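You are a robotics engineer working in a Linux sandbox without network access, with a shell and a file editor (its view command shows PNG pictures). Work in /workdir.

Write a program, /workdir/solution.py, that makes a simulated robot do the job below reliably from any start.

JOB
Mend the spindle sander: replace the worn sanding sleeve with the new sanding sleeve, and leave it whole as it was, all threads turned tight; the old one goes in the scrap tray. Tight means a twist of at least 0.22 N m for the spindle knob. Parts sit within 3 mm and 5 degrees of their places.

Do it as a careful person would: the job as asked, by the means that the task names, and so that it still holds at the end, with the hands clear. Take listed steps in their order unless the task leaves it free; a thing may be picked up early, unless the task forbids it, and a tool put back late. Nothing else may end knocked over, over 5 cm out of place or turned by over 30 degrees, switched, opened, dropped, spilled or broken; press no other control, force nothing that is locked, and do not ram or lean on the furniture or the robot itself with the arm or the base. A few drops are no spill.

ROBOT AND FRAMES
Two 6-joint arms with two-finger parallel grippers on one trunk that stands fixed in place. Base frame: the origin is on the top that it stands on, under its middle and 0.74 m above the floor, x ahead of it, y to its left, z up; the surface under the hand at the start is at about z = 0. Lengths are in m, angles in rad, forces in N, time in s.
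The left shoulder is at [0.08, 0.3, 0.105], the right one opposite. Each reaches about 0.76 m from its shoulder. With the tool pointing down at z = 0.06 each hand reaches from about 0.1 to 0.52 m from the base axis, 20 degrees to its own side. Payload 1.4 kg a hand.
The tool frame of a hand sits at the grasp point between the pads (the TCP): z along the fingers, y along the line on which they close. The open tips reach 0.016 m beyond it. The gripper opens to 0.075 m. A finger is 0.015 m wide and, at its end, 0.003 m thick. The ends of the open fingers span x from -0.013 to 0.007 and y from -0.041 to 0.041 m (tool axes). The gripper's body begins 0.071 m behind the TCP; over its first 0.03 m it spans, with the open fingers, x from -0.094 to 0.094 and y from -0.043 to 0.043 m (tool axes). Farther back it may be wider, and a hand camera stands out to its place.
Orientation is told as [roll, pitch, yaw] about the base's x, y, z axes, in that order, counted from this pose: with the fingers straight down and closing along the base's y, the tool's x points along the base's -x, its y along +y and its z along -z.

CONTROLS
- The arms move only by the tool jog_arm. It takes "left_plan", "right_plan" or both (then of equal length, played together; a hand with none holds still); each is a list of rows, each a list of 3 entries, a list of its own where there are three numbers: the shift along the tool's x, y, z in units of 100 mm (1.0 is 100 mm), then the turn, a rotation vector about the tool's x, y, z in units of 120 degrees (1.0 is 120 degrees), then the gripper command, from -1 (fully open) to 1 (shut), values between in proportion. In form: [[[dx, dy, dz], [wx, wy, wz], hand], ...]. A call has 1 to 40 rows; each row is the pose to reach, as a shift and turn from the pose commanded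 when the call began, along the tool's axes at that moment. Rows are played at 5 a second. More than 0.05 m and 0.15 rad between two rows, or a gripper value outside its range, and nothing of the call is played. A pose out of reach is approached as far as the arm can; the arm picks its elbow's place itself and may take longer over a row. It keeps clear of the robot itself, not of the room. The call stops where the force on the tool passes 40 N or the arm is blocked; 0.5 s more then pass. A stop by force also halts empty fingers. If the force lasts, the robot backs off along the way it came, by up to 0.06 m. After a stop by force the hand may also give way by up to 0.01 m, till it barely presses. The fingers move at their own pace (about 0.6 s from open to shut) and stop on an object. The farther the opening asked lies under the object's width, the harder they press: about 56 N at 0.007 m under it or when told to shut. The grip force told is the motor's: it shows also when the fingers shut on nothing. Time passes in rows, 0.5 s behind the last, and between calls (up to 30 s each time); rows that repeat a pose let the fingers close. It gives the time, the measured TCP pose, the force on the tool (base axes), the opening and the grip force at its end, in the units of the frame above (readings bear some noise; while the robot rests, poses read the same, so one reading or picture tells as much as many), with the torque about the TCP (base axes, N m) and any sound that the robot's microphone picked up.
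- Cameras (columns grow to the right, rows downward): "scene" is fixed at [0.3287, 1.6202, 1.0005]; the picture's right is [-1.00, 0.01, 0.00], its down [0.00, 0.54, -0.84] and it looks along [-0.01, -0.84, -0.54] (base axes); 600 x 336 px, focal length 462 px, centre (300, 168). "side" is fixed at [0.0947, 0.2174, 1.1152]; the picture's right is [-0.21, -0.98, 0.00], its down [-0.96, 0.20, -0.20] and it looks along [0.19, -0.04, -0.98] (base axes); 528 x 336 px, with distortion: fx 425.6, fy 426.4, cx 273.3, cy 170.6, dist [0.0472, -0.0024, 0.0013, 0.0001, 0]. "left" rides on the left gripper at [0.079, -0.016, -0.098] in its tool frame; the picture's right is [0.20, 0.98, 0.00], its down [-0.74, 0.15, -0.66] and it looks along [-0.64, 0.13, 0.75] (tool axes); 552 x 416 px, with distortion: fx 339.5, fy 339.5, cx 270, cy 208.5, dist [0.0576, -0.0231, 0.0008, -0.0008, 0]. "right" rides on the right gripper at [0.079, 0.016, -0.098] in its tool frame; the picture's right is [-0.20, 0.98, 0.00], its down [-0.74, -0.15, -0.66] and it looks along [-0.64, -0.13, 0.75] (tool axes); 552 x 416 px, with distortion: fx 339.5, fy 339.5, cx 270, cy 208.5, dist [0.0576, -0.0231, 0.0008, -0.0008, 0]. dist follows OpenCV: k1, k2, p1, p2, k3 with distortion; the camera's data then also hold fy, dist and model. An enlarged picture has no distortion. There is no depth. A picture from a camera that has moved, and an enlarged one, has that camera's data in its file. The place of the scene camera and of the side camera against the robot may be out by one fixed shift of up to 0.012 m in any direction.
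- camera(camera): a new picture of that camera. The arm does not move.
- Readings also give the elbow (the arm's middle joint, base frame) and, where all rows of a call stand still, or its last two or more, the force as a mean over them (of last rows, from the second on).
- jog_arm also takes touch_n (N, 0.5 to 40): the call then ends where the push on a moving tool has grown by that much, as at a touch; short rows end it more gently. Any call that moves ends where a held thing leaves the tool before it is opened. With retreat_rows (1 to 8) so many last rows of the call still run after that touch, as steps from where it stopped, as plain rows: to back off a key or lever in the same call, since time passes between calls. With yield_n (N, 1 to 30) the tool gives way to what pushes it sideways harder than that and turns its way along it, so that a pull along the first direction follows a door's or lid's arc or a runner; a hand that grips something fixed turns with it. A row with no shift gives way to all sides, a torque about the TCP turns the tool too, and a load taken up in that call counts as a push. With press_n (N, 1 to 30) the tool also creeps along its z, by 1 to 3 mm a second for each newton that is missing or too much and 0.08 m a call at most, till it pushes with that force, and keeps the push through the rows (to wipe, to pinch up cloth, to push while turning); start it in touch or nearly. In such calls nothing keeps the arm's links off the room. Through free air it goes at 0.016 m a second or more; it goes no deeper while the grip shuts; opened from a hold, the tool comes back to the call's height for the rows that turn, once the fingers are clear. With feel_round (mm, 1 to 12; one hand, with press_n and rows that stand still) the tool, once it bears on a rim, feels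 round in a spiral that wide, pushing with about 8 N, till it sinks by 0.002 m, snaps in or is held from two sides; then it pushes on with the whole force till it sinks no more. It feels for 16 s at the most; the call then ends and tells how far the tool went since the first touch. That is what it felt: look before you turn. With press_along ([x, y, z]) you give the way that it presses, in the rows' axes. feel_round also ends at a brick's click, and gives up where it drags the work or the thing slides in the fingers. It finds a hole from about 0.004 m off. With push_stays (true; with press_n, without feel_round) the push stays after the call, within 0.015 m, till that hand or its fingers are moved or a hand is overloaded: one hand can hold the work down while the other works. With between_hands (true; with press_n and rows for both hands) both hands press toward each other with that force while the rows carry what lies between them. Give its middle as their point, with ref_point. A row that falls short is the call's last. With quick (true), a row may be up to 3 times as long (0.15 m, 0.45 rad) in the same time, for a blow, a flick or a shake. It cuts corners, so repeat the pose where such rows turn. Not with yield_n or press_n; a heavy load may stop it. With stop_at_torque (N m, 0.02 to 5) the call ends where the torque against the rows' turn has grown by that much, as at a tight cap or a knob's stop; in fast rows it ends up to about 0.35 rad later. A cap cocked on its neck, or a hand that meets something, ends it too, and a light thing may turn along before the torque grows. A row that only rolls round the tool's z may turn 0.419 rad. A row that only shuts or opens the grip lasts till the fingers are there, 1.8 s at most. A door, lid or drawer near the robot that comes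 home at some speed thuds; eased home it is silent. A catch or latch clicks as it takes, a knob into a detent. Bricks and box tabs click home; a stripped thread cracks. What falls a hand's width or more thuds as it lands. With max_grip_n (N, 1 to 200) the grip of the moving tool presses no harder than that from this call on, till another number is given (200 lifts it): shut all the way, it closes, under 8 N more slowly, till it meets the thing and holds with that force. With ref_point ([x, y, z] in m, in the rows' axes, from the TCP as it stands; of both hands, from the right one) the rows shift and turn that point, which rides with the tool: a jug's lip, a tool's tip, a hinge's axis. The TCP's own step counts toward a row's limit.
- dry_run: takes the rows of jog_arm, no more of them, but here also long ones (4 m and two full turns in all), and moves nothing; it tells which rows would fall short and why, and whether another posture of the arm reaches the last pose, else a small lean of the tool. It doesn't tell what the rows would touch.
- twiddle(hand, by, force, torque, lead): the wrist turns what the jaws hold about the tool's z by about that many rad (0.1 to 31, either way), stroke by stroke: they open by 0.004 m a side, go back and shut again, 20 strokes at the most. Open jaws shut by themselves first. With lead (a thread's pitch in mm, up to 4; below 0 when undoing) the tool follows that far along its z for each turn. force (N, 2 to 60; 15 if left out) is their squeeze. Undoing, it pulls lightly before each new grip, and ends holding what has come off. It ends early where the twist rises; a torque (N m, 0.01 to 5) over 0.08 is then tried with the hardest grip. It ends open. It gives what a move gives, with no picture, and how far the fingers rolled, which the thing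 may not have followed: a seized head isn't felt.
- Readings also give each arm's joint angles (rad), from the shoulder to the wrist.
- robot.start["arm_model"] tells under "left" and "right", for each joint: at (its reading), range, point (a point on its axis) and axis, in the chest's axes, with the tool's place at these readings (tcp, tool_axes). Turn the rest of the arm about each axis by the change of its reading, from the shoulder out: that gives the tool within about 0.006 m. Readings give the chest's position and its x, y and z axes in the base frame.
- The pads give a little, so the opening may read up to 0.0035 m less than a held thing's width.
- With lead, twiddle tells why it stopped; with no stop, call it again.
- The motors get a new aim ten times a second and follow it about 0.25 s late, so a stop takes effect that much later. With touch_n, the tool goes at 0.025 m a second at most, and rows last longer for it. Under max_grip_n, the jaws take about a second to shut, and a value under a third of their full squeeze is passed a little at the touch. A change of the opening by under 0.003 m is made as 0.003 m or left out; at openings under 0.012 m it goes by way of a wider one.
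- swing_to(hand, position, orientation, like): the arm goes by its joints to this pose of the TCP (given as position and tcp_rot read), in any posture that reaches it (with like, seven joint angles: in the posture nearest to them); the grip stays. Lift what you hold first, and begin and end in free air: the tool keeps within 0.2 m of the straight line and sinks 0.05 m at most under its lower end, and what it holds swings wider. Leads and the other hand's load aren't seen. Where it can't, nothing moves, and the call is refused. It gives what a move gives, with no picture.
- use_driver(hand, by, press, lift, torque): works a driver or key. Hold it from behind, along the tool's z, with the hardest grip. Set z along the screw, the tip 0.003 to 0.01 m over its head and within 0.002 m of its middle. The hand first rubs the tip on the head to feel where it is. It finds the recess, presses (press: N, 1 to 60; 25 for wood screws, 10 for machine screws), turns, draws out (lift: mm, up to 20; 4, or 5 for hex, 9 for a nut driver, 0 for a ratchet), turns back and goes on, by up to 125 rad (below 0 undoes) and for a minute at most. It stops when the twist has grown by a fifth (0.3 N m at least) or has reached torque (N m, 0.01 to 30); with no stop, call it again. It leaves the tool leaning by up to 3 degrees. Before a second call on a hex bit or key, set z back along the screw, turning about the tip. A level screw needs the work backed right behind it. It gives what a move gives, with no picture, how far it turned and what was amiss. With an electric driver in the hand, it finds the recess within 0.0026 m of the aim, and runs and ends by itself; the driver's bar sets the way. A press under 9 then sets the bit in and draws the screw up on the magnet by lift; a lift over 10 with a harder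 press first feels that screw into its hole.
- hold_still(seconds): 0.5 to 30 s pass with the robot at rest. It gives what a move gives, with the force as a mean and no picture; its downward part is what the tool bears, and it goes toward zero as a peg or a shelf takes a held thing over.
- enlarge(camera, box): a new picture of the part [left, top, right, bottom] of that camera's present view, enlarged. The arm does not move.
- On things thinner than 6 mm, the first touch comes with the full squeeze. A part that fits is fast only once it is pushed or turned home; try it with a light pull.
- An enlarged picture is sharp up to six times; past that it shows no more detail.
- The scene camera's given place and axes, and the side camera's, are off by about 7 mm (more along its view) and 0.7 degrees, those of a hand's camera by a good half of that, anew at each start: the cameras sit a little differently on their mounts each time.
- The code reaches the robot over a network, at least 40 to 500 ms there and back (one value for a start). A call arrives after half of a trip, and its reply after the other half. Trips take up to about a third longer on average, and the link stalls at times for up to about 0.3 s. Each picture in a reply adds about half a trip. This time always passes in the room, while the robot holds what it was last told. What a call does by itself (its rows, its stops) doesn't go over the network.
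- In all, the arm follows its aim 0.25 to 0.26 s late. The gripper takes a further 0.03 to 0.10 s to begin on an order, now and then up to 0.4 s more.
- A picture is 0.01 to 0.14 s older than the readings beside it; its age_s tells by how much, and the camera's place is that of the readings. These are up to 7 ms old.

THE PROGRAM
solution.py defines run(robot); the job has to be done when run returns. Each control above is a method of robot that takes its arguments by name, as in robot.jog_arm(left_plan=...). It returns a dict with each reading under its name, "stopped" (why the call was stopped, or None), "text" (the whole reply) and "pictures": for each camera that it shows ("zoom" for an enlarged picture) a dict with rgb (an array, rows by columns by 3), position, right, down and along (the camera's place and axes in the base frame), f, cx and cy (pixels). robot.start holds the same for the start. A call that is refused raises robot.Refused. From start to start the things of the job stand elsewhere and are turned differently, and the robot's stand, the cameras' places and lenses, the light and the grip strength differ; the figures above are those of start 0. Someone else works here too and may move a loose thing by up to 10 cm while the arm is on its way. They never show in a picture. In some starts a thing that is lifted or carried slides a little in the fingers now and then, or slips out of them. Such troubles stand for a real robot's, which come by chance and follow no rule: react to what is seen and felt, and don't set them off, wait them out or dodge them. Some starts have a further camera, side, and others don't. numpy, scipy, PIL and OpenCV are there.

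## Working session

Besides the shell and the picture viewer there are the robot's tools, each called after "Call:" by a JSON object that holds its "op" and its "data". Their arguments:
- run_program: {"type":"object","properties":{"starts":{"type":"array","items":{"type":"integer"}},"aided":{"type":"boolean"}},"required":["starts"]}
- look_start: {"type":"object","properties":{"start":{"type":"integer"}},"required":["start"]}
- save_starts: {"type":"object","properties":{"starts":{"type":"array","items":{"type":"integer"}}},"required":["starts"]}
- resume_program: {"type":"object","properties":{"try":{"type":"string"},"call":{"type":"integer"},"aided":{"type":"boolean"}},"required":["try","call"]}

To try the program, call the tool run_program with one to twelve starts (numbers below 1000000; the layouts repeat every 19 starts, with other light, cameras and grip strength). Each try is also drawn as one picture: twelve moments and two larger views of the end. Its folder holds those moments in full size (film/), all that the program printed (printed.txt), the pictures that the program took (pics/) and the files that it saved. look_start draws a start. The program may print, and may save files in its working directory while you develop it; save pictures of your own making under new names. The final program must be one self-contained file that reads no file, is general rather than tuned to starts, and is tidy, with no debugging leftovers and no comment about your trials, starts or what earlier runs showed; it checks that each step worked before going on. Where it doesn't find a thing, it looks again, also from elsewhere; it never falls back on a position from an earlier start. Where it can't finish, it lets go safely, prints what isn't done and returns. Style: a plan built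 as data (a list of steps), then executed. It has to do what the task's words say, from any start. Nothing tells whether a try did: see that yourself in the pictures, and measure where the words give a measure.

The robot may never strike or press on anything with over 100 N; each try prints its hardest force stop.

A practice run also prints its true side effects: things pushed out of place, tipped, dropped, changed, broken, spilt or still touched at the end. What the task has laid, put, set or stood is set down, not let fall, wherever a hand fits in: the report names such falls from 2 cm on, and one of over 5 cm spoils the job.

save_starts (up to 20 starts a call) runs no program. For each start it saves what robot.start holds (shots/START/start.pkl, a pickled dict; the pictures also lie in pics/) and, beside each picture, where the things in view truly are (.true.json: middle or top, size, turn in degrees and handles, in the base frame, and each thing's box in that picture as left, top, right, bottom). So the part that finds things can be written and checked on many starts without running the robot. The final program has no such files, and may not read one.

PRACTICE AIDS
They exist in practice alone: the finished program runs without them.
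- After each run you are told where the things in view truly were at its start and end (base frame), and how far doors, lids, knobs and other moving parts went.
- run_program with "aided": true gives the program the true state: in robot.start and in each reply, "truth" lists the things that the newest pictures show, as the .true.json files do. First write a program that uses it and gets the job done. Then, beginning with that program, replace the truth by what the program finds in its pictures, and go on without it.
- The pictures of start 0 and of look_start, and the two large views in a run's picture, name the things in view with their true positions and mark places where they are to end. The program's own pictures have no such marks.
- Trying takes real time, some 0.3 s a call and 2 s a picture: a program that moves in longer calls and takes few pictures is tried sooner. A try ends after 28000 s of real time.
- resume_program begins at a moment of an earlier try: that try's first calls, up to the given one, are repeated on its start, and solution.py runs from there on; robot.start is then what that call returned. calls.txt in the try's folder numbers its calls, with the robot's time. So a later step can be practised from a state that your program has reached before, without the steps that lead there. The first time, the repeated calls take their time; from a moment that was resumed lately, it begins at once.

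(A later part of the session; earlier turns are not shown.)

```bash
cd /workdir; cat src/p3_things.py; cat dev/lib2.py
```

```text
# ------------------------------------------------------------------------------ things

PLATE_TOP, PLATE_HALF = 0.014, (0.0659, 0.1359)
DRUM_TOP, ROD_TOP = 0.059, 0.073
TRAY_FLOOR, TRAY_HALF = 0.004, (0.085, 0.07)

# The outline of an open finger in the tool frame.
FINGER = np.array([[-48.23, 39.6, -34.19], [-16.41, 37.47, 0.91], [-3.84, 37.45, 14.83], [6.32, 37.47, 14.87],
                   [7.12, 40.04, 15.31], [7.16, 44.91, -12.22], [7.16, 63.65, -56.97]]) / 1000


def finger_edges(eye):
    groups = []
    for side in (1, -1):
        corners = FINGER * [1, side, 1]
        for a, b, count in zip(corners, corners[1:], (10, 10, 5, 2, 12, 10)):
            groups.append(line_edges(a, b, side * unit(np.cross(b - a, a - eye)), count, -LIGHT))
    return joined(groups)


def plate_edges(eye):
    """The red ring, green label, screws and rim of the sander's plate, round the spindle's foot."""
    top = PLATE_TOP * Z
    label = np.array([[-0.038, 0.05, 0], [-0.012, 0.05, 0], [-0.012, 0.12, 0], [-0.038, 0.12, 0]]) + top
    groups = [circle_edges(top, 0.042, 72, RED)]
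    groups += [line_edges(label[i], label[(i + 1) % 4], outward, count, GREEN)
               for i, (outward, count) in enumerate([(-Y, 6), (X, 14), (Y, 6), (-X, 14)])]
    groups += [circle_edges(top + [x, y, 0], 0.0048, 12, LIGHT)
               for x, y in product((-0.0541, 0.0541), (-0.1243, 0.1243))]
    for outward, along in ((X, Y), (-X, Y), (Y, X), (-Y, X)):
        out, length = (abs(axis[:2] @ PLATE_HALF) for axis in (outward, along))
        rims = [(out, PLATE_TOP), (out + 0.0041, 0.0064), (out + 0.0041, 0.001)]
        out, z = max(rims, key=lambda rim: (rim[0] - eye @ outward) / (eye[2] - rim[1]))
        middle = out * outward + z * Z
        groups.append(line_edges(middle - length * along, middle + length * along, outward,
                                 round(length * 300), GREY))
    return joined(groups)


class Thing:
    """Something to find. Its frame lies in the middle of its foot, z up its axis."""
    step = 0.005            # of the search grid
    pose = None             # where it was last seen

    def __init__(self, name, look, tint):
        self.name, self.look, self.tint = name, look, tint
        self.rough, self.fine = self.solid(12), self.solid(48)

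    def edges(self, eye):
        return self.fine.outline(eye, self.look + 0.4 * ANY)

    def rests(self):
        """The ways it can lie on a level top: its pose when its middle is over the origin."""
        return [Pose()]

    def tint_fits(self, view, pose):
        """Whether the colour just inside its outline is its own."""
        edges = self.fine.outline(pose.inverse().place(view.pose.p), self.look)
        tones = view.tones(pose.place(edges.points - 0.004 * edges.outward))
        tones = tones[np.isfinite(tones[:, 0])]
        return len(tones) > 5 and self.tint(*np.median(tones[:, [0, 2]] - tones[:, [1]], axis=0))


class Sander(Thing):
    step = 0.012

    def solid(self, count):
        return Solid((oblong(*np.add(PLATE_HALF, 0.002)), 0, PLATE_TOP))

    def edges(self, eye):
        return plate_edges(eye)

    def rests(self):
        return [Pose(R=turn(yaw * Z)) for yaw in np.arange(0, pi, pi / 20)]


class Tray(Thing):
    step = 0.012

    def solid(self, count):
        return Solid((oblong(*TRAY_HALF), 0, 0.04))

    def rests(self):
        return [Pose(R=turn(yaw * Z)) for yaw in np.arange(0, pi, pi / 12)]


class Sleeve(Thing):
    radius, bore, height = 0.022, 0.0196, 0.051

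    def solid(self, count):
        return Solid((ring(self.radius, count), 0, self.height))

    def edges(self, eye):
        end = self.height * Z * (eye[2] > self.height / 2)
        rim = circle_edges(end, self.radius, 48, LIGHT)
        rim = chosen(rim, dot(rim.outward, eye - rim.points) > 0)
        mouth = [rim, circle_edges(end, self.bore, 48, -LIGHT)] * (not 0 < eye[2] < self.height)
        return joined([super().edges(eye)] + mouth)


class Washer(Thing):
    radius, bore, height = 0.0235, 0.0046, 0.004
    step = 0.003

    def solid(self, count):
        return Solid((ring(self.radius, max(count, 20)), 0, self.height))

    def edges(self, eye):
        rim = circle_edges(self.height * Z, self.radius, 48, ANY)
        rim = chosen(rim, dot(rim.outward, eye - rim.points) > 0)
        return joined([self.fine.outline(eye, ANY), rim, circle_edges(self.height * Z, self.bore, 20, ANY)])


class Knob(Thing):
    radius, hub, neck, height = 0.02, 0.009, 0.014, 0.028

    def solid(self, count):
        star = ring(lambda angle: 0.01775 + 0.00225 * np.cos(4 * angle), max(count, 16))
        return Solid((star, self.neck, self.height), (ring(self.hub, count * 2 // 3), 0, self.neck))

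    def rests(self):
        return [Pose(R=turn(yaw * Z)) for yaw in np.arange(0, pi / 2, pi / 12)]


import copy, pickle
import cv2
import numpy as np
from scipy.spatial.transform import Rotation
np.set_printoptions(precision=4,suppress=True,linewidth=200)
DOWN=np.diag([-1.,1,-1]); EX,EY,EZ=np.eye(3)
def turn(v): return Rotation.from_rotvec(v).as_matrix()
def turn_of(R): return Rotation.from_matrix(R).as_rotvec()
def wrap(a,period=2*np.pi): return (a+period/2)%period-period/2
norm=np.linalg.norm
class View:
    def __init__(s,c):
        s.rgb=c['rgb']; s.img=c['rgb'].astype(np.float32); s.p=np.array(c['position'],float)
        U,_,V=np.linalg.svd(np.c_[c['right'],c['down'],c['along']]); s.R=U@V
        s.f=np.array([c['f'],c.get('fy',c['f'])]); s.c=np.array([c['cx'],c['cy']])-0.5; s.dist=np.array(c.get('dist',np.zeros(5)),float)
    def placed(s,p,R):
        o=copy.copy(s); o.p,o.R=p,R; return o
    def moved(s,x): return s.placed(s.p+x[:3],turn(x[3:6])@s.R)
    def px(s,P):
        d=(np.asarray(P)-s.p)@s.R; z=np.maximum(d[...,2],1e-3); x=np.clip(d[...,0]/z,-1.6,1.6); y=np.clip(d[...,1]/z,-1.6,1.6)
        k1,k2,p1,p2,k3=s.dist; r2=np.minimum(x*x+y*y,1.5); k=1+k1*r2+k2*r2**2+k3*r2**3
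        return np.stack([x*k+2*p1*x*y+p2*(r2+2*x*x),y*k+p1*(r2+2*y*y)+2*p2*x*y],-1)*s.f+s.c
    def at(s,uv,img=None):
        uv=uv.astype(np.float32)
        return cv2.remap(s.img if img is None else img,uv[...,0],uv[...,1],cv2.INTER_LINEAR,borderMode=cv2.BORDER_CONSTANT,borderValue=(np.nan,)*3)
RED=np.array([1,-1,0.]); LUM=np.ones(3)/3; PALE=np.array([-1.,0,1.]); GREEN=np.array([-1.,0.5,0])
def circle(c,r,n,ch):
    a=np.arange(n)*2*np.pi/n; O=np.c_[np.cos(a),np.sin(a),0*a]
    return np.array(c)+r*O,np.c_[-O[:,1],O[:,0],0*a],O,np.tile(ch,(n,1))
def seg(a,b,o,n,ch):
    a,b=np.array(a,float),np.array(b,float); t=(np.arange(n)+1)/(n+1)
    return a+t[:,None]*(b-a),np.tile((b-a)/norm(b-a),(n,1)),np.tile(np.array(o,float),(n,1)),np.tile(ch,(n,1))
def cat(L): return [np.concatenate(x) for x in zip(*L)]
def find_edges(v,P,T,O,C,reach,thr=3):
    u=v.px(P); t=v.px(P+1e-4*T)-u; n=np.c_[-t[:,1],t[:,0]]; n/=norm(n,axis=1)[:,None]+1e-12
    n*=np.sign(np.sum(n*(v.px(P+1e-4*O)-u),1))[:,None]; t=np.c_[-n[:,1],n[:,0]]
    s=np.arange(-reach-2,reach+2.01,0.5)
    prof=sum(v.at(u[:,None]+s[None,:,None]*n[:,None]+k*t[:,None]) for k in (-1,0,1))/3
    ch=np.einsum('nsk,nk->ns',prof,C); g=ch[:,:-4]-ch[:,4:]; s=s[2:-2]
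    ok=np.isfinite(g[:,len(s)//2]); g=np.nan_to_num(g)
    j=np.argmax((g*np.exp(-0.5*(s/reach)**2))[:,1:-1],1)+1; i=np.arange(len(j))
    for _ in range(2): j=np.clip(j+(g[i,j+1]>g[i,j])-1*(g[i,j-1]>g[i,j]),1,len(s)-2)
    a,b,c=g[i,j-1],g[i,j],g[i,j+1]
    d=s[j]+0.25*np.clip((a-c)/np.minimum(a-2*b+c,-1e-6),-1,1)
    ok&=(b>thr)&(b>=a)&(b>=c)
    return u+d[:,None]*n,n,ok
def gn(F,x,sig,c,its=3):
    for _ in range(its):
        r=F(x); J=np.stack([(F(x+1e-4*s*e)-r)/1e-4 for s,e in zip(sig,np.eye(len(x)))],1); w=1/(1+(r/c)**2)**2
        H=J.T@(J*w[:,None])+c*c*np.eye(len(x)); x=x-sig*np.linalg.solve(H,J.T@(w*r)+c*c*x/sig)
    return x,F(x)
def snap(v,model,sig,reaches,x=None,thr=3):
    x=np.zeros(6) if x is None else x
    for reach in reaches:
        M=model(v.moved(x)); q,n,ok=find_edges(v.moved(x),*M,reach,thr)
        x,res=gn(lambda x:np.sum((v.moved(x).px(M[0][ok])-q[ok])*n[ok],1),x,sig,reach/3)
    return v.moved(x),int((abs(res)<0.7).sum())
ZP=0.013
def plate(v):
    cam=v.p; z=ZP
    L=[circle((0,0,z),0.042,72,RED)]
    c=[(-0.038,0.05,z),(-0.012,0.05,z),(-0.012,0.12,z),(-0.038,0.12,z)]
    L+=[seg(c[i],c[(i+1)%4],o,n,GREEN) for i,(o,n) in enumerate(((-EY,6),(EX,14),(EY,6),(-EX,14)))]
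    for o,t,h,w,n in ((EX,EY,0.0659,0.1359,40),(-EX,EY,0.0659,0.1359,40),(EY,EX,0.1359,0.0659,20),(-EY,EX,0.1359,0.0659,20)):
        hh,zz=max(((h,z),(h+0.0041,0.0054),(h+0.0041,0)),key=lambda e:(e[0]-cam@o)/(cam[2]-e[1]))
        c=hh*o+[0,0,zz]; L.append(seg(c-w*t,c+w*t,o,n,PALE))
    L+=[circle((a*0.0541,b*0.1243,z),0.0048,12,LUM) for a in(-1,1) for b in(-1,1)]
    return cat(L)
def ring_shift(v):
    xs=np.arange(-0.11,0.11,0.002); X,Y=np.meshgrid(xs,xs,indexing='ij')
    im=np.nan_to_num(v.at(v.px(np.stack([X,Y,0*X+ZP],-1))))
    red=((im[...,0]-im[...,1])/(im.sum(-1)+10)>0.2).astype(np.float32)
    k=np.hypot(*np.meshgrid(*[np.arange(-26,27)*0.002]*2)); K=((k>0.027)&(k<0.041))*1.0-((k>0.042)&(k<0.05))
    sc=cv2.filter2D(red,-1,K.astype(np.float32),borderType=cv2.BORDER_CONSTANT); i=np.unravel_index(sc.argmax(),sc.shape)
    return np.array([X[i],Y[i],ZP])
def fit_plate(v,coarse):
    if not coarse: return snap(v,plate,np.array([.004]*3+[.012]*3),(9,6,4,3))
    c=ring_shift(v); a=c-v.p; b=ZP*EZ-v.p
    v=v.moved(np.r_[0,0,0,np.cross(a,b)/norm(a)/norm(b)])
    return max((snap(v,plate,np.array([.02]*3+[.08]*3),(20,14,9,6,4,3),np.r_[turn(t*EZ)@v.p-v.p,0,0,t]) for t in (0,-0.06,0.06)),key=lambda f:f[1])
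FINGER=np.array([[-0.04823, 0.0396, -0.03419], [-0.01641, 0.03747, 0.00091], [-0.00384, 0.03745, 0.01483], [0.00632, 0.03747, 0.01487], [0.00712, 0.04004, 0.01531], [0.00716, 0.04491, -0.01222], [0.00716, 0.06365, -0.05697]])
def fingers(v):
    L=[]
    for sy in(1,-1):
        Y=FINGER*[1,sy,1]
        for a,b,n in zip(Y[:-1],Y[1:],(10,10,5,2,12,10)):
            o=np.cross(b-a,(a+b)/2-v.p)*sy; L.append(seg(a,b,o/norm(o),n,-LUM))
    return cat(L)
class Bot:
    def __init__(s,robot,run=None,call=0):
        s.r=robot; s.Refused=robot.Refused
        s.log=pickle.load(open(f'/workdir/runs/{run}/log.pkl','rb'))[:call+1] if run else [('start',{},robot.start)]
        s.start=s.log[0][2]; s.last=[e[2] for e in s.log if 'left_position' in e[2]][-1]
    def __getattr__(s,n):
        def f(**k):
            r=getattr(s.r,n)(**k); s.log.append((n,k,r))
            if 'left_position' in r: s.last=r
            return r
        return f
    def dump(s): pickle.dump(s.log,open('log.pkl','wb'))
JOINTS=[0,1,3,4,5,6]
CAL=np.array([0.035]*6+[0.01]*3+[0.04,0.03,0.06,0.04])
CAL0=np.array([0]*9+[0.035,0,0.07,0.04])
class Arm:
    def __init__(s,bot,name,start):
        s.bot,s.name=bot,name; m=start['arm_model'][name]; chest=np.array(start['chest position'])
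        s.q0=np.array(m['at'])[JOINTS]; s.range=np.array(m['range'])[JOINTS]
        s.points=np.array(m['point'])[JOINTS]+chest; s.axes=np.array(m['axis'])[JOINTS]; s.axes/=norm(s.axes,axis=1)[:,None]
        s.p0=np.array(m['tcp'])+chest; U,_,V=np.linalg.svd(np.array(m['tool_axes']).T); s.R0=U@V
        s.foot=s.points[0]*[1,1,0]; s.cal=np.zeros(len(CAL)); s.trim=np.zeros(6); s.sights=[]; s.grip=-1.; s.mount=None; s.aim=s.read()[1:]
    def reading(s,k): return s.bot.last[s.name+'_'+k]
    def read(s): return np.array(s.reading('joint angles'))[JOINTS],np.array(s.reading('position')),Rotation.from_euler('xyz',s.reading('tcp_rot')).as_matrix()@DOWN
    def chain(s,q):
        R=np.eye(3); t=np.zeros(3); A=[];P=[]
        for a,p,r in zip(s.axes,s.points,turn(s.axes*(q-s.q0)[:,None])):
            A.append(R@a);P.append(R@p+t); t=R@(p-r@p)+t; R=R@r
        return R@s.p0+t,R@s.R0,np.array(A),np.array(P)
    def ik(s,p,R,q,fk=None):
        for _ in range(30):
            a,b,A,P=s.chain(q); J=np.c_[np.cross(A,a-P),0.2*A].T
            if fk: a,b=fk(q)
            e=np.r_[p-a,0.2*turn_of(R@b.T)]
            if norm(e)<2e-5: break
            dq=np.linalg.solve(J.T@J+1e-6*np.eye(6),J.T@e); q=q+dq/max(1,abs(dq).max()/0.3)
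        return q,norm(e)
    def model(s,q,cal):
        p,R,A,P=s.chain(q); c=cal+CAL0
        lever=np.sum(A*np.cross(p-0.12*R[:,2]-P,-EZ),1)
        p,R=s.chain(q+c[:6]+lever*np.r_[0,c[9:],0])[:2]
        return p+c[6:9],R
    def true(s,q):
        p,R=s.model(q,s.cal); return p+s.trim[:3],turn(s.trim[3:])@R
    def joints(s):
        q,p,R=s.read(); return s.ik(p,R,q)[0]
    def pose(s): return s.true(s.joints())
    def in_tool(s,pic):
        v=View(pic); _,p,R=s.read(); return v.placed(R.T@(v.p-p),R.T@v.R)
    def find_mount(s,pic):
        v,n=snap(s.in_tool(pic),fingers,np.array([.004]*3+[.005]*3),(30,20,12,6,3),thr=8); s.mount=(v.p,v.R); return n
    def view(s,pic):
        p,R=s.pose(); return View(pic).placed(p+R@s.mount[0],R@s.mount[1])
    def sight(s,pic,site,quiet=False):
        o,W=site; v=s.view(pic); f,n=fit_plate(v.placed(W.T@(v.p-o),W.T@v.R),len(s.sights)<2)
        if n<70: print('no sight',n); return False
        R=W@f.R@s.mount[1].T; p=W@f.p+o-R@s.mount[0]; q=s.joints(); s.sights.append((q,p,R))
        p1,R1=s.true(q)
        if not quiet: print('  sight',n,'off',(p-p1)*1e3,np.degrees(turn_of(R@R1.T)))
        def miss(cal,q,p,R):
            a,b=s.model(q,cal); return np.r_[p-a,turn_of(R@b.T)]
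        if min([norm(q-e[0]) for e in s.sights[:-1]]+[9])>0.1:
            s.cal,_=gn(lambda c:np.concatenate([miss(c,*e)/np.repeat([0.0006,0.0025],3)/3 for e in s.sights]),s.cal,CAL,30 if len(s.sights)<3 else 3,its=3)
        s.trim=miss(s.cal,q,p,R)
        return True
    def azimuth(s,p): return np.arctan2(*(p-s.foot)[1::-1])
    def facing(s,p,tilt=0,roll=0): return turn(EZ*s.azimuth(p))@turn(-EY*tilt)@turn(EZ*roll)@DOWN
    def play(s,poses,grip=None,**k):
        p0,R0=s.aim; q=s.joints(); rows=[]
        if grip is not None: s.grip=grip
        for p,R in poses:
            q,e=s.ik(p,R,q,s.true); a,b=s.chain(q)[:2]
            rows.append([list(R0.T@(a-p0)*10),list(turn_of(R0.T@b)/2.0944),s.grip])
        r=s.bot.jog_arm(**{s.name+'_plan':rows},**k); s.aim=(a,b)
        if r['stopped'] or 'press_n' in k or 'yield_n' in k: s.aim=s.read()[1:]
        return r
    def aimed(s): return s.true(s.ik(*s.aim,s.joints())[0])
    def move(s,p,R,grip=None,step=0.03,hold=0,settle=0,**k):
        p0,R0=s.aimed(); w=turn_of(R@R0.T); n=int(max(1,np.ceil(norm(p-p0)/step),np.ceil(norm(w)/0.12)))
        r=s.play([(p0+(p-p0)*i/n,turn(w*i/n)@R0) for i in list(range(1,n+1))+[n]*hold],grip,**k)
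        for i in range(settle):
            e=p-s.pose()[0]
            if norm(e)<0.0005: break
            r=s.play([(s.aimed()[0]+e,R)])
        return r
    def hand(s,grip,rows=3,**k):
        s.grip=grip; return s.bot.jog_arm(**{s.name+'_plan':[[[0,0,0],[0,0,0],grip]]*rows},**k)
    def catch_up(s,site):
        L=s.bot.log; last=s.bot.last; s.bot.last=L[0][2]; s.aim=s.read()[1:]
        for n,k,r in L[1:]:
            if 'left_position' in r: s.bot.last=r
            if n=='jog_arm' and s.name+'_plan' in k:
                row=k[s.name+'_plan'][-1]; p,R=s.aim; s.grip=row[2]
                s.aim=(p+R@np.array(row[0])/10,R@turn(np.array(row[1])*2.0944))
                if r['stopped'] or 'press_n' in k or 'yield_n' in k: s.aim=s.read()[1:]
            if n=='camera' and k['camera']==s.name: s.sight(r['pictures'][s.name],site,quiet=True)
    def show(s,tag=''):
        r=s.bot.last; h=s.name; p,R=s.pose()
        print(tag,len(s.bot.log)-1,'t',r['time'],'p',p,'lag',np.round((s.aimed()[0]-p)*1e3,1),'rot',Rotation.from_matrix(R@DOWN).as_euler('xyz'),'F',r[h+'_wrist_force'],'T',r[h+'_torque'],'w',r[h+'_gripper_width'],r[h+'_gripper_force'],r['stopped'],[l for l in r['text'].split('\n') if not l.startswith(('left_','right_','chest','time')) and 'joints allow' not in l])
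    def look(s,site):
        r=s.bot.camera(camera=s.name); s.sight(r['pictures'][s.name],site); return r
def truth(r,name):
    for t in r.get('truth',[]):
        if name in t['name'] and 'centre' in t: return t
def width(w): return 1-2*w/0.075
def setup(b):
    s=b.start; t=truth(s,'spindle knob'); S=np.array(t['centre'])*[1,1,0]; site=(S,turn(EZ*np.radians(t['yaw']+90)))
    b.last=s; a=Arm(b,'right' if S[1]<0 else 'left',s); print('mount',a.find_mount(s['pictures'][a.name]),a.mount[0])
    az=a.azimuth(S); u=np.array([np.cos(az),np.sin(az),0])
    if len(b.log)>1:
        a.catch_up(site); return a,S,site,az,u
    p,R=a.pose(); a.move(p+0.015*EZ,R)
    for p,tilt,roll in ((S-0.07*u+0.145*EZ,0,0),(S-0.02*u+0.135*EZ,0,0.9),(S-0.02*u+0.135*EZ,0,-0.9),(S-0.08*u+0.15*EZ,0.3,0),(S+0.125*EZ,0,0)):
        a.move(p,a.facing(p,tilt,roll)); a.look(site)
    print(a.cal)
    return a,S,site,az,u

def spin(a,S,z0,z1,y0,y1,step=0.135,**k):
    n=int(np.ceil(abs(y1-y0)/step))
    return a.play([(S+EZ*(z0+(z1-z0)*i/n),turn(EZ*(y0+(y1-y0)*i/n))@DOWN) for i in range(1,n+1)],**k)
def tr(r):
    for t in r.get('truth',[]):
        if any(k in t['name'] for k in('knob','washer','worn','drum','new')) and 'centre' in t: print('     ',t['name'],t['centre'],t['yaw'],t['tilt'])
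def zoom(a,P,half=70):
    r=a.bot.last; 
    pic=[e[2]['pictures'][a.name] for e in a.bot.log if a.name in e[2].get('pictures',{})][-1]
    u=a.view(pic).px(P); x=int(np.clip(u[0]-half*4/3,0,552-half*8/3)); y=int(np.clip(u[1]-half,0,416-2*half))
    return a.bot.enlarge(camera=a.name,box=[x,y,x+int(half*8/3),y+2*half])
def yawR(y): return turn(EZ*y)@DOWN
```

```bash
cd /workdir; for i in 6 7 8 9 10 11; do echo "#### e$i"; cat dev/e$i.py; done; cat dev/lm.py; cat dev/mont.py; cat shots/0/pics/000_side.true.json; cat shots/0/pics/000_right.json
```

```text
#### e6
def spin(a,S,z0,z1,y0,y1,step=0.135,**k):
    n=int(np.ceil(abs(y1-y0)/step))
    return a.play([(S+EZ*(z0+(z1-z0)*i/n),turn(EZ*(y0+(y1-y0)*i/n))@DOWN) for i in range(1,n+1)],**k)
def tr(r):
    for t in r.get('truth',[]):
        if any(k in t['name'] for k in('knob','washer','worn','drum')): print('   ',t['name'],t['centre'],t['yaw'],t['tilt'])
def run(robot):
    b=Bot(robot)
    try:
        a,S,site,az,u=setup(b)
        print('az',az)
        y0=-np.pi/4; z=0.085
        R=turn(EZ*y0)@DOWN
        a.move(S+0.125*EZ,R,settle=2); a.look(site)
        for k in range(14):
            a.move(S+z*EZ,R,settle=1,grip=width(0.055)); a.show('at')
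            a.hand(1,3,max_grip_n=25); a.show('grip')
            spin(a,S,z,z+0.0006,y0,y0+np.pi); a.show('turn'); z+=0.0006
            b.jog_arm(**{a.name+'_plan':[[[0,0,-0.015*i],[0,0,0],1] for i in (1,2,3,3,3)]}); a.show('pull')
            r=b.camera(camera=a.name); tr(r)
            t=truth(r,'knob')
            b.jog_arm(**{a.name+'_plan':[[[0,0,0.015*i],[0,0,0],1] for i in (1,2,3)]}); a.show('back')
            a.hand(width(0.06),2)
            spin(a,S,z,z,y0+np.pi,y0,step=0.35,quick=True); tr(a.look(site))
    finally: b.dump()
#### e7
def run(robot):
    b=Bot(robot,'010_start8',154)
    try:
        a,S,site,az,u=setup(b); a.show('resumed')
        R=yawR(np.pi/4); z=0.093
        a.move(S+z*EZ,R,settle=1,grip=width(0.055)); a.look(site); a.move(S+z*EZ,R,settle=2); a.show('at')
        a.hand(1,3,max_grip_n=25); a.show('grip')
        for dz in (0.01,0.04):
            a.move(S+(z+dz)*EZ,R,step=0.005); a.show('lift'); tr(a.look(site))
        zoom(a,S+0.095*EZ)
        K=S+[-0.035,-0.1,0]
        a.move(K+(z+0.04)*EZ,R)
        a.move(K+0.045*EZ,R,settle=1); tr(a.look(site)); a.show('above')
        a.move(K+0.03*EZ,R,step=0.003); a.show('down'); tr(a.look(site))
        a.hand(width(0.06)); a.show('open'); a.move(K+0.08*EZ,R); tr(a.look(site)); zoom(a,K+0.025*EZ)
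        a.move(K+0.12*EZ,R); a.move(S+0.11*EZ,R); tr(a.look(site)); zoom(a,S+0.06*EZ,50)
        a.move(S+0.076*EZ,R,settle=1,grip=width(0.065)); tr(a.look(site)); zoom(a,S+0.06*EZ); a.move(S+0.0735*EZ,R,settle=2); a.show('at washer')
        a.hand(1,3,max_grip_n=15); a.show('grip washer'); tr(a.look(site)); zoom(a,S+0.06*EZ)
        for dz in (0.012,0.04):
            a.move(S+(0.0735+dz)*EZ,R,step=0.005); a.show('lift'); tr(a.look(site))
        zoom(a,S+0.08*EZ)
        K=S+[0.033,-0.1,0]
        a.move(K+0.115*EZ,R); a.move(K+0.04*EZ,R,settle=1);tr(a.look(site)); 
        for zz in (0.032,0.029,0.026,0.023):
            a.move(K+zz*EZ,R); a.show('down'); tr(a.look(site))
        a.hand(width(0.065)); a.show('open'); tr(a.look(site)); a.move(K+0.06*EZ,R); tr(a.look(site)); zoom(a,K+0.015*EZ)
        a.move(K+0.11*EZ,R); a.move(S+0.11*EZ,R); tr(a.look(site)); zoom(a,S+0.06*EZ,50)
        a.move(S+0.05*EZ,R,settle=2); tr(a.look(site)); a.move(S+0.05*EZ,R,settle=2); a.show('at sleeve')
        a.hand(1,3,max_grip_n=15); a.show('grip sleeve'); tr(a.look(site)); zoom(a,S+0.05*EZ,90)
        for dz in (0.005,0.01,0.02,0.04,0.06,0.08):
            a.move(S+(0.05+dz)*EZ,R,step=0.005); a.show('lift'); tr(a.look(site))
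        zoom(a,S+0.08*EZ,90)
    finally: b.dump()
#### e8
def run(robot):
    b=Bot(robot,'012_start8',238)
    try:
        a,S,site,az,u=setup(b); a.show('resumed')
        R=yawR(np.pi/4)
        for off in ([0,0,0],[0.0015,0,0],[0,0.003,0],[-0.003,0,0],[0,-0.0045,0]):
            print('OFF',off)
            P=S+off
            a.move(P+0.105*EZ,R,step=0.01,settle=2); r=a.look(site); print(truth(r,'worn')); a.move(P+0.105*EZ,R,settle=2); a.show('above')
            for z in (0.095,0.09,0.08):
                a.move(P+z*EZ,R,step=0.003); a.show('down')
            r=b.camera(camera=a.name); tr(r)
        a.move(S+0.105*EZ,R,step=0.01,settle=2)
        a.move(S+0.042*EZ,R,step=0.005); a.show('home'); tr(a.look(site)); a.hand(width(0.065)); tr(a.look(site))
        a.move(S+0.11*EZ,R); 
        K=np.array([0.314,-0.151,0]); a.move(K+0.11*EZ,R); a.move(K+0.05*EZ,R); tr(a.look(site)); a.move(K+0.04*EZ,R,settle=2)
        a.move(K+0.026*EZ,R,step=0.003); a.show('touch'); tr(a.look(site))
        a.hand(1,max_grip_n=15); a.show('grip'); tr(a.look(site)); zoom(a,K+0.016*EZ)
        a.move(K+0.10*EZ,R,step=0.01); a.show('up'); a.move(S+0.10*EZ,R,step=0.01,settle=2); tr(a.look(site)); zoom(a,S+0.08*EZ)
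    finally: b.dump()
#### e9
def wiggle(a,P,R,z,rad,turns=2,n=12,**k):
    t=np.arange(1,turns*n+1)/n
    return a.play([(P+[rad*min(1,x/turns*1.3)*np.cos(2*np.pi*x),rad*min(1,x/turns*1.3)*np.sin(2*np.pi*x),z],R) for x in t]+[(P+z*EZ,R)]*2,**k)
def run(robot):
    b=Bot(robot,'013_start8',301)
    try:
        a,S,site,az,u=setup(b); a.show('resumed')
        R=yawR(np.pi/4)
        r=a.look(site); K=np.array(truth(r,'washer')['centre'])*[1,1,0]
        a.move(K+0.11*EZ,R); a.move(K+0.05*EZ,R); tr(a.look(site)); a.move(K+0.04*EZ,R,settle=2)
        a.move(K+0.026*EZ,R,step=0.003); a.show('touch'); tr(a.look(site))
        a.hand(1,max_grip_n=20); a.show('grip'); tr(a.look(site)); zoom(a,K+0.016*EZ)
        a.move(K+0.10*EZ,R,step=0.01); a.show('up'); a.move(S+0.10*EZ,R,step=0.01,settle=2); r=a.look(site); tr(r); zoom(a,S+0.08*EZ)
        d=a.pose()[0]-truth(r,'washer')['centre']; print('d',d)
        for off in ([0.002,0,0],[0,0.003,0],[-0.003,0,0],[0,0,0]):
            print('OFF',off)
            P=S+off+d
            a.move(P+0.08*EZ,R,step=0.01,settle=2); r=a.look(site); print(truth(r,'washer')); a.move(P+0.08*EZ,R,settle=1); a.show('above')
            a.move(P+0.068*EZ,R,step=0.003); a.show('down'); r=b.camera(camera=a.name); print(truth(r,'washer'))
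            wiggle(a,P,R,0.068,0.005); a.show('wiggled')
            r=b.camera(camera=a.name); print(truth(r,'washer'))
        a.move(P+0.057*EZ,R,step=0.003); a.show('home'); tr(a.look(site)); a.hand(width(0.065)); tr(a.look(site))
        a.move(S+0.12*EZ,R)
        r=a.look(site); K=np.array(truth(r,'knob')['centre'])*[1,1,0]
        a.move(K+0.12*EZ,R); a.move(K+0.06*EZ,R); tr(a.look(site)); a.move(K+0.036*EZ,R,settle=2); a.hand(1,max_grip_n=25); a.show('grip'); tr(a.look(site))
        a.move(K+0.11*EZ,R,step=0.01); R=yawR(3*np.pi/4); a.move(S+0.11*EZ,R,step=0.01,settle=2); r=a.look(site); tr(r)
        d=a.pose()[0]-truth(r,'knob')['centre']; print('d',d)
        for off in ([0.002,0,0],[0,0.003,0],[0,0,0]):
            print('OFF',off)
            P=S+off+d
            a.move(P+0.094*EZ,R,step=0.01,settle=2); r=a.look(site); print(truth(r,'knob')); a.move(P+0.094*EZ,R,settle=1); a.show('above')
            a.move(P+0.081*EZ,R,step=0.003); a.show('down'); r=b.camera(camera=a.name); print(truth(r,'knob'))
            wiggle(a,P,R,0.081,0.005); a.show('wiggled')
            r=b.camera(camera=a.name); print(truth(r,'knob'))
    finally: b.dump()
#### e10
def run(robot):
    b=Bot(robot,'010_start8',11)
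    try:
        a,S,site,az,u=setup(b); a.show('resumed')
        R=a.facing(S); v=np.cross(EZ,u); B=np.c_[u,v,EZ]
        def lag(tag):
            q=a.joints(); qc=a.ik(*a.aim,q)[0]
            print(tag,'t',b.last['time'],'pos',np.round((a.pose()[0]-S)@B*1e3,1),'aim',np.round((a.aimed()[0]-S)@B*1e3,1),'qlag',np.round((qc-q)*1e3,1))
        P=S+0.115*EZ
        for d in (0.02*v,-0.02*v,0.02*u,0.02*EZ):
            a.move(P+d,R); a.move(P,R); lag('arrive')
            for i in range(2): a.hand(-1,3); lag(' hold rows')
            b.hold_still(seconds=3); lag(' hold_still')
        for d in (0.02*v,-0.02*v,0.02*u,0.02*EZ):
            a.move(P+d,R); a.move(P,R,step=0.002); lag('slow arrive')
        for d in (v,u,EZ):
            for i in list(range(1,7))+list(range(5,-3,-1)):
                a.move(P+d*0.0005*i,R); lag('step')
            a.move(P,R)
        for d in (0.02*v,-0.02*v,0.02*u,0.02*EZ):
            a.move(P+d,R); a.move(P,R)
            a.play([(P+(u+v+EZ)*s*0.004*0.75**i,R) for i in range(8) for s in [(-1)**i]*2]+[(P,R)]); lag('dither')
    finally: b.dump()
#### e11
def run(robot):
    b=Bot(robot,'014_start8',406)
    try:
        a,S,site,az,u=setup(b); a.show('resumed')
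        y0=3*np.pi/4; z=0.092; R=yawR(y0)
        def lag():
            q=a.joints(); qc=a.ik(*a.aim,q)[0]; return np.round((qc-q)*1e3,1)
        def kn():
            t=truth(b.camera(camera=a.name),'knob'); print('     ',t['centre'],t['yaw'],t['tilt'],t['foot_top_z'])
        for k in range(14):
            if k:
                a.move(S+z*EZ,R,settle=1,grip=width(0.055))
                a.hand(1,3,max_grip_n=30); a.show('grip')
            if k<10:
                spin(a,S,z-0.002,z-0.0026,y0,y0-np.pi); a.show('turn'); print(lag())
            else:
                for j in range(12):
                    spin(a,S,z,z,y0-j*np.pi/12,y0-(j+1)*np.pi/12); r=b.hold_still(seconds=0.5); a.show('turn'); print(lag())
                    if abs(r[a.name+'_torque'][2])>0.15: kn()
                    if abs(r[a.name+'_torque'][2])>0.42: 
                        a.hand(width(0.06),2); kn(); return
            z-=0.000625; kn()
            if k<2:
                p,Q=a.aimed(); a.move(p+0.01*EZ,Q); a.show('pull'); kn(); a.move(p+0.002*EZ,Q)
            a.hand(width(0.06),2)
            spin(a,S,z,z,y0-np.pi,y0,step=0.35,quick=True); a.look(site)
    finally: b.dump()
import pickle,sys,cv2,numpy as np
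from mont import mont
def pics(run):
    L=pickle.load(open(f'/workdir/runs/{run}/log.pkl','rb'))
    out=[];last=L[0][2]
    for j,(n,k,r) in enumerate(L):
        if 'left_position' in r: last=r
        if n in('camera','enlarge'):
            p=list(r['pictures'].values())[0]
            out.append((j,k['camera'],p,last,r))
    return out
if __name__=='__main__':
    P=pics(sys.argv[1]); sc=float(sys.argv[2]); cols=int(sys.argv[3])
    if len(sys.argv)>4: P=eval('P[%s]'%sys.argv[4])
    ims=[]
    for j,c,p,l,r in P:
        im=cv2.resize(p['rgb'][:,:,::-1],None,fx=sc,fy=sc,interpolation=cv2.INTER_AREA if sc<1 else cv2.INTER_CUBIC)
        cv2.putText(im,f'{j} {c}',(3,14),0,0.5,(0,255,0),1); ims.append(im)
    cv2.imwrite('/workdir/dev/v.png',mont(ims,cols))
import pickle,numpy as np,cv2,sys
def mont(ims,cols):
    h=max(i.shape[0] for i in ims); w=max(i.shape[1] for i in ims)
    rows=(len(ims)+cols-1)//cols
    M=np.zeros((rows*h,cols*w,3),np.uint8)
    for k,i in enumerate(ims):
        r,c=divmod(k,cols); M[r*h:r*h+i.shape[0],c*w:c*w+i.shape[1]]=i
    return M
if __name__=='__main__':
  for cam in ['scene','side']:
    for part,rng in enumerate([range(0,9),range(9,19)]):
        ims=[]
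        for i in rng:
            s=pickle.load(open(f'shots/{i}/start.pkl','rb'))
            im=s['pictures'][cam]['rgb'][:,:,::-1].copy()
            cv2.putText(im,str(i),(5,20),0,0.7,(0,255,0),2)
            ims.append(im)
        cv2.imwrite(f'dev/m_{cam}{part}.png',mont(ims,3))
{"time_s": 0.0, "things": [{"name": "new sanding sleeve", "centre": [0.196, -0.067, 0.025], "size": [0.044, 0.044, 0.051], "yaw": 96.0, "tilt": 0, "foot_top_z": [0.0, 0.051], "box": [360, 181, 382, 201]}, {"name": "spindle washer", "centre": [0.27, 0.165, 0.061], "size": [0.047, 0.047, 0.004], "yaw": -90.0, "tilt": 0, "foot_top_z": [0.059, 0.063], "box": [268, 171, 286, 189]}, {"name": "spindle knob", "centre": [0.27, 0.165, 0.077], "size": [0.04, 0.04, 0.028], "yaw": -90.0, "tilt": 0, "foot_top_z": [0.063, 0.091], "box": [269, 170, 285, 186]}, {"name": "worn sanding sleeve", "centre": [0.27, 0.165, 0.033], "size": [0.044, 0.044, 0.051], "yaw": -90.0, "tilt": 0, "foot_top_z": [0.008, 0.059], "box": [268, 185, 285, 191]}, {"name": "scrap tray", "top": [0.371, 0.467, 0.004], "size": [0.156, 0.126], "yaw": -59.0}, {"name": "wide sanding sleeve", "centre": [0.36, -0.175, 0.025], "size": [0.057, 0.057, 0.051], "yaw": -90.0, "tilt": 0, "foot_top_z": [0.0, 0.051], "box": [382, 109, 409, 136]}, {"name": "scrap tray", "centre": [0.371, 0.467, 0.02], "size": [0.17, 0.14, 0.04], "yaw": -59.0, "tilt": 0, "foot_top_z": [0.0, 0.04], "box": [111, 128, 185, 210]}, {"name": "spindle sander leaflet", "centre": [0.668, 0.226, 0.133], "size": [0.42, 0.193, 0.265], "yaw": -99.0, "tilt": 0, "foot_top_z": [0.0, 0.265], "box": [123, -3, 306, 86]}, {"name": "cherry shelf bracket", "centre": [0.694, -0.265, 0.01], "size": [0.12, 0.1, 0.019], "yaw": -104.0, "tilt": 0, "foot_top_z": [0.0, 0.019], "box": [372, -3, 417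, 26]}, {"name": "maple shelf bracket", "centre": [0.698, 0.583, 0.01], "size": [0.12, 0.1, 0.019], "yaw": -82.0, "tilt": 0, "foot_top_z": [0.0, 0.019], "box": [67, 50, 123, 88]}]}{"position": [0.3228, -0.281, 0.2212], "right": [0.1995, 0.9799, 0.0009], "down": [0.7566, -0.1546, 0.6353], "along": [0.6227, -0.1261, -0.7723], "f": 339.5, "cx": 270.0, "cy": 208.5, "fy": 339.5, "dist": [0.0576, -0.0231, 0.0008, -0.0008, 0], "model": "radial", "age_s": 0.024}
```

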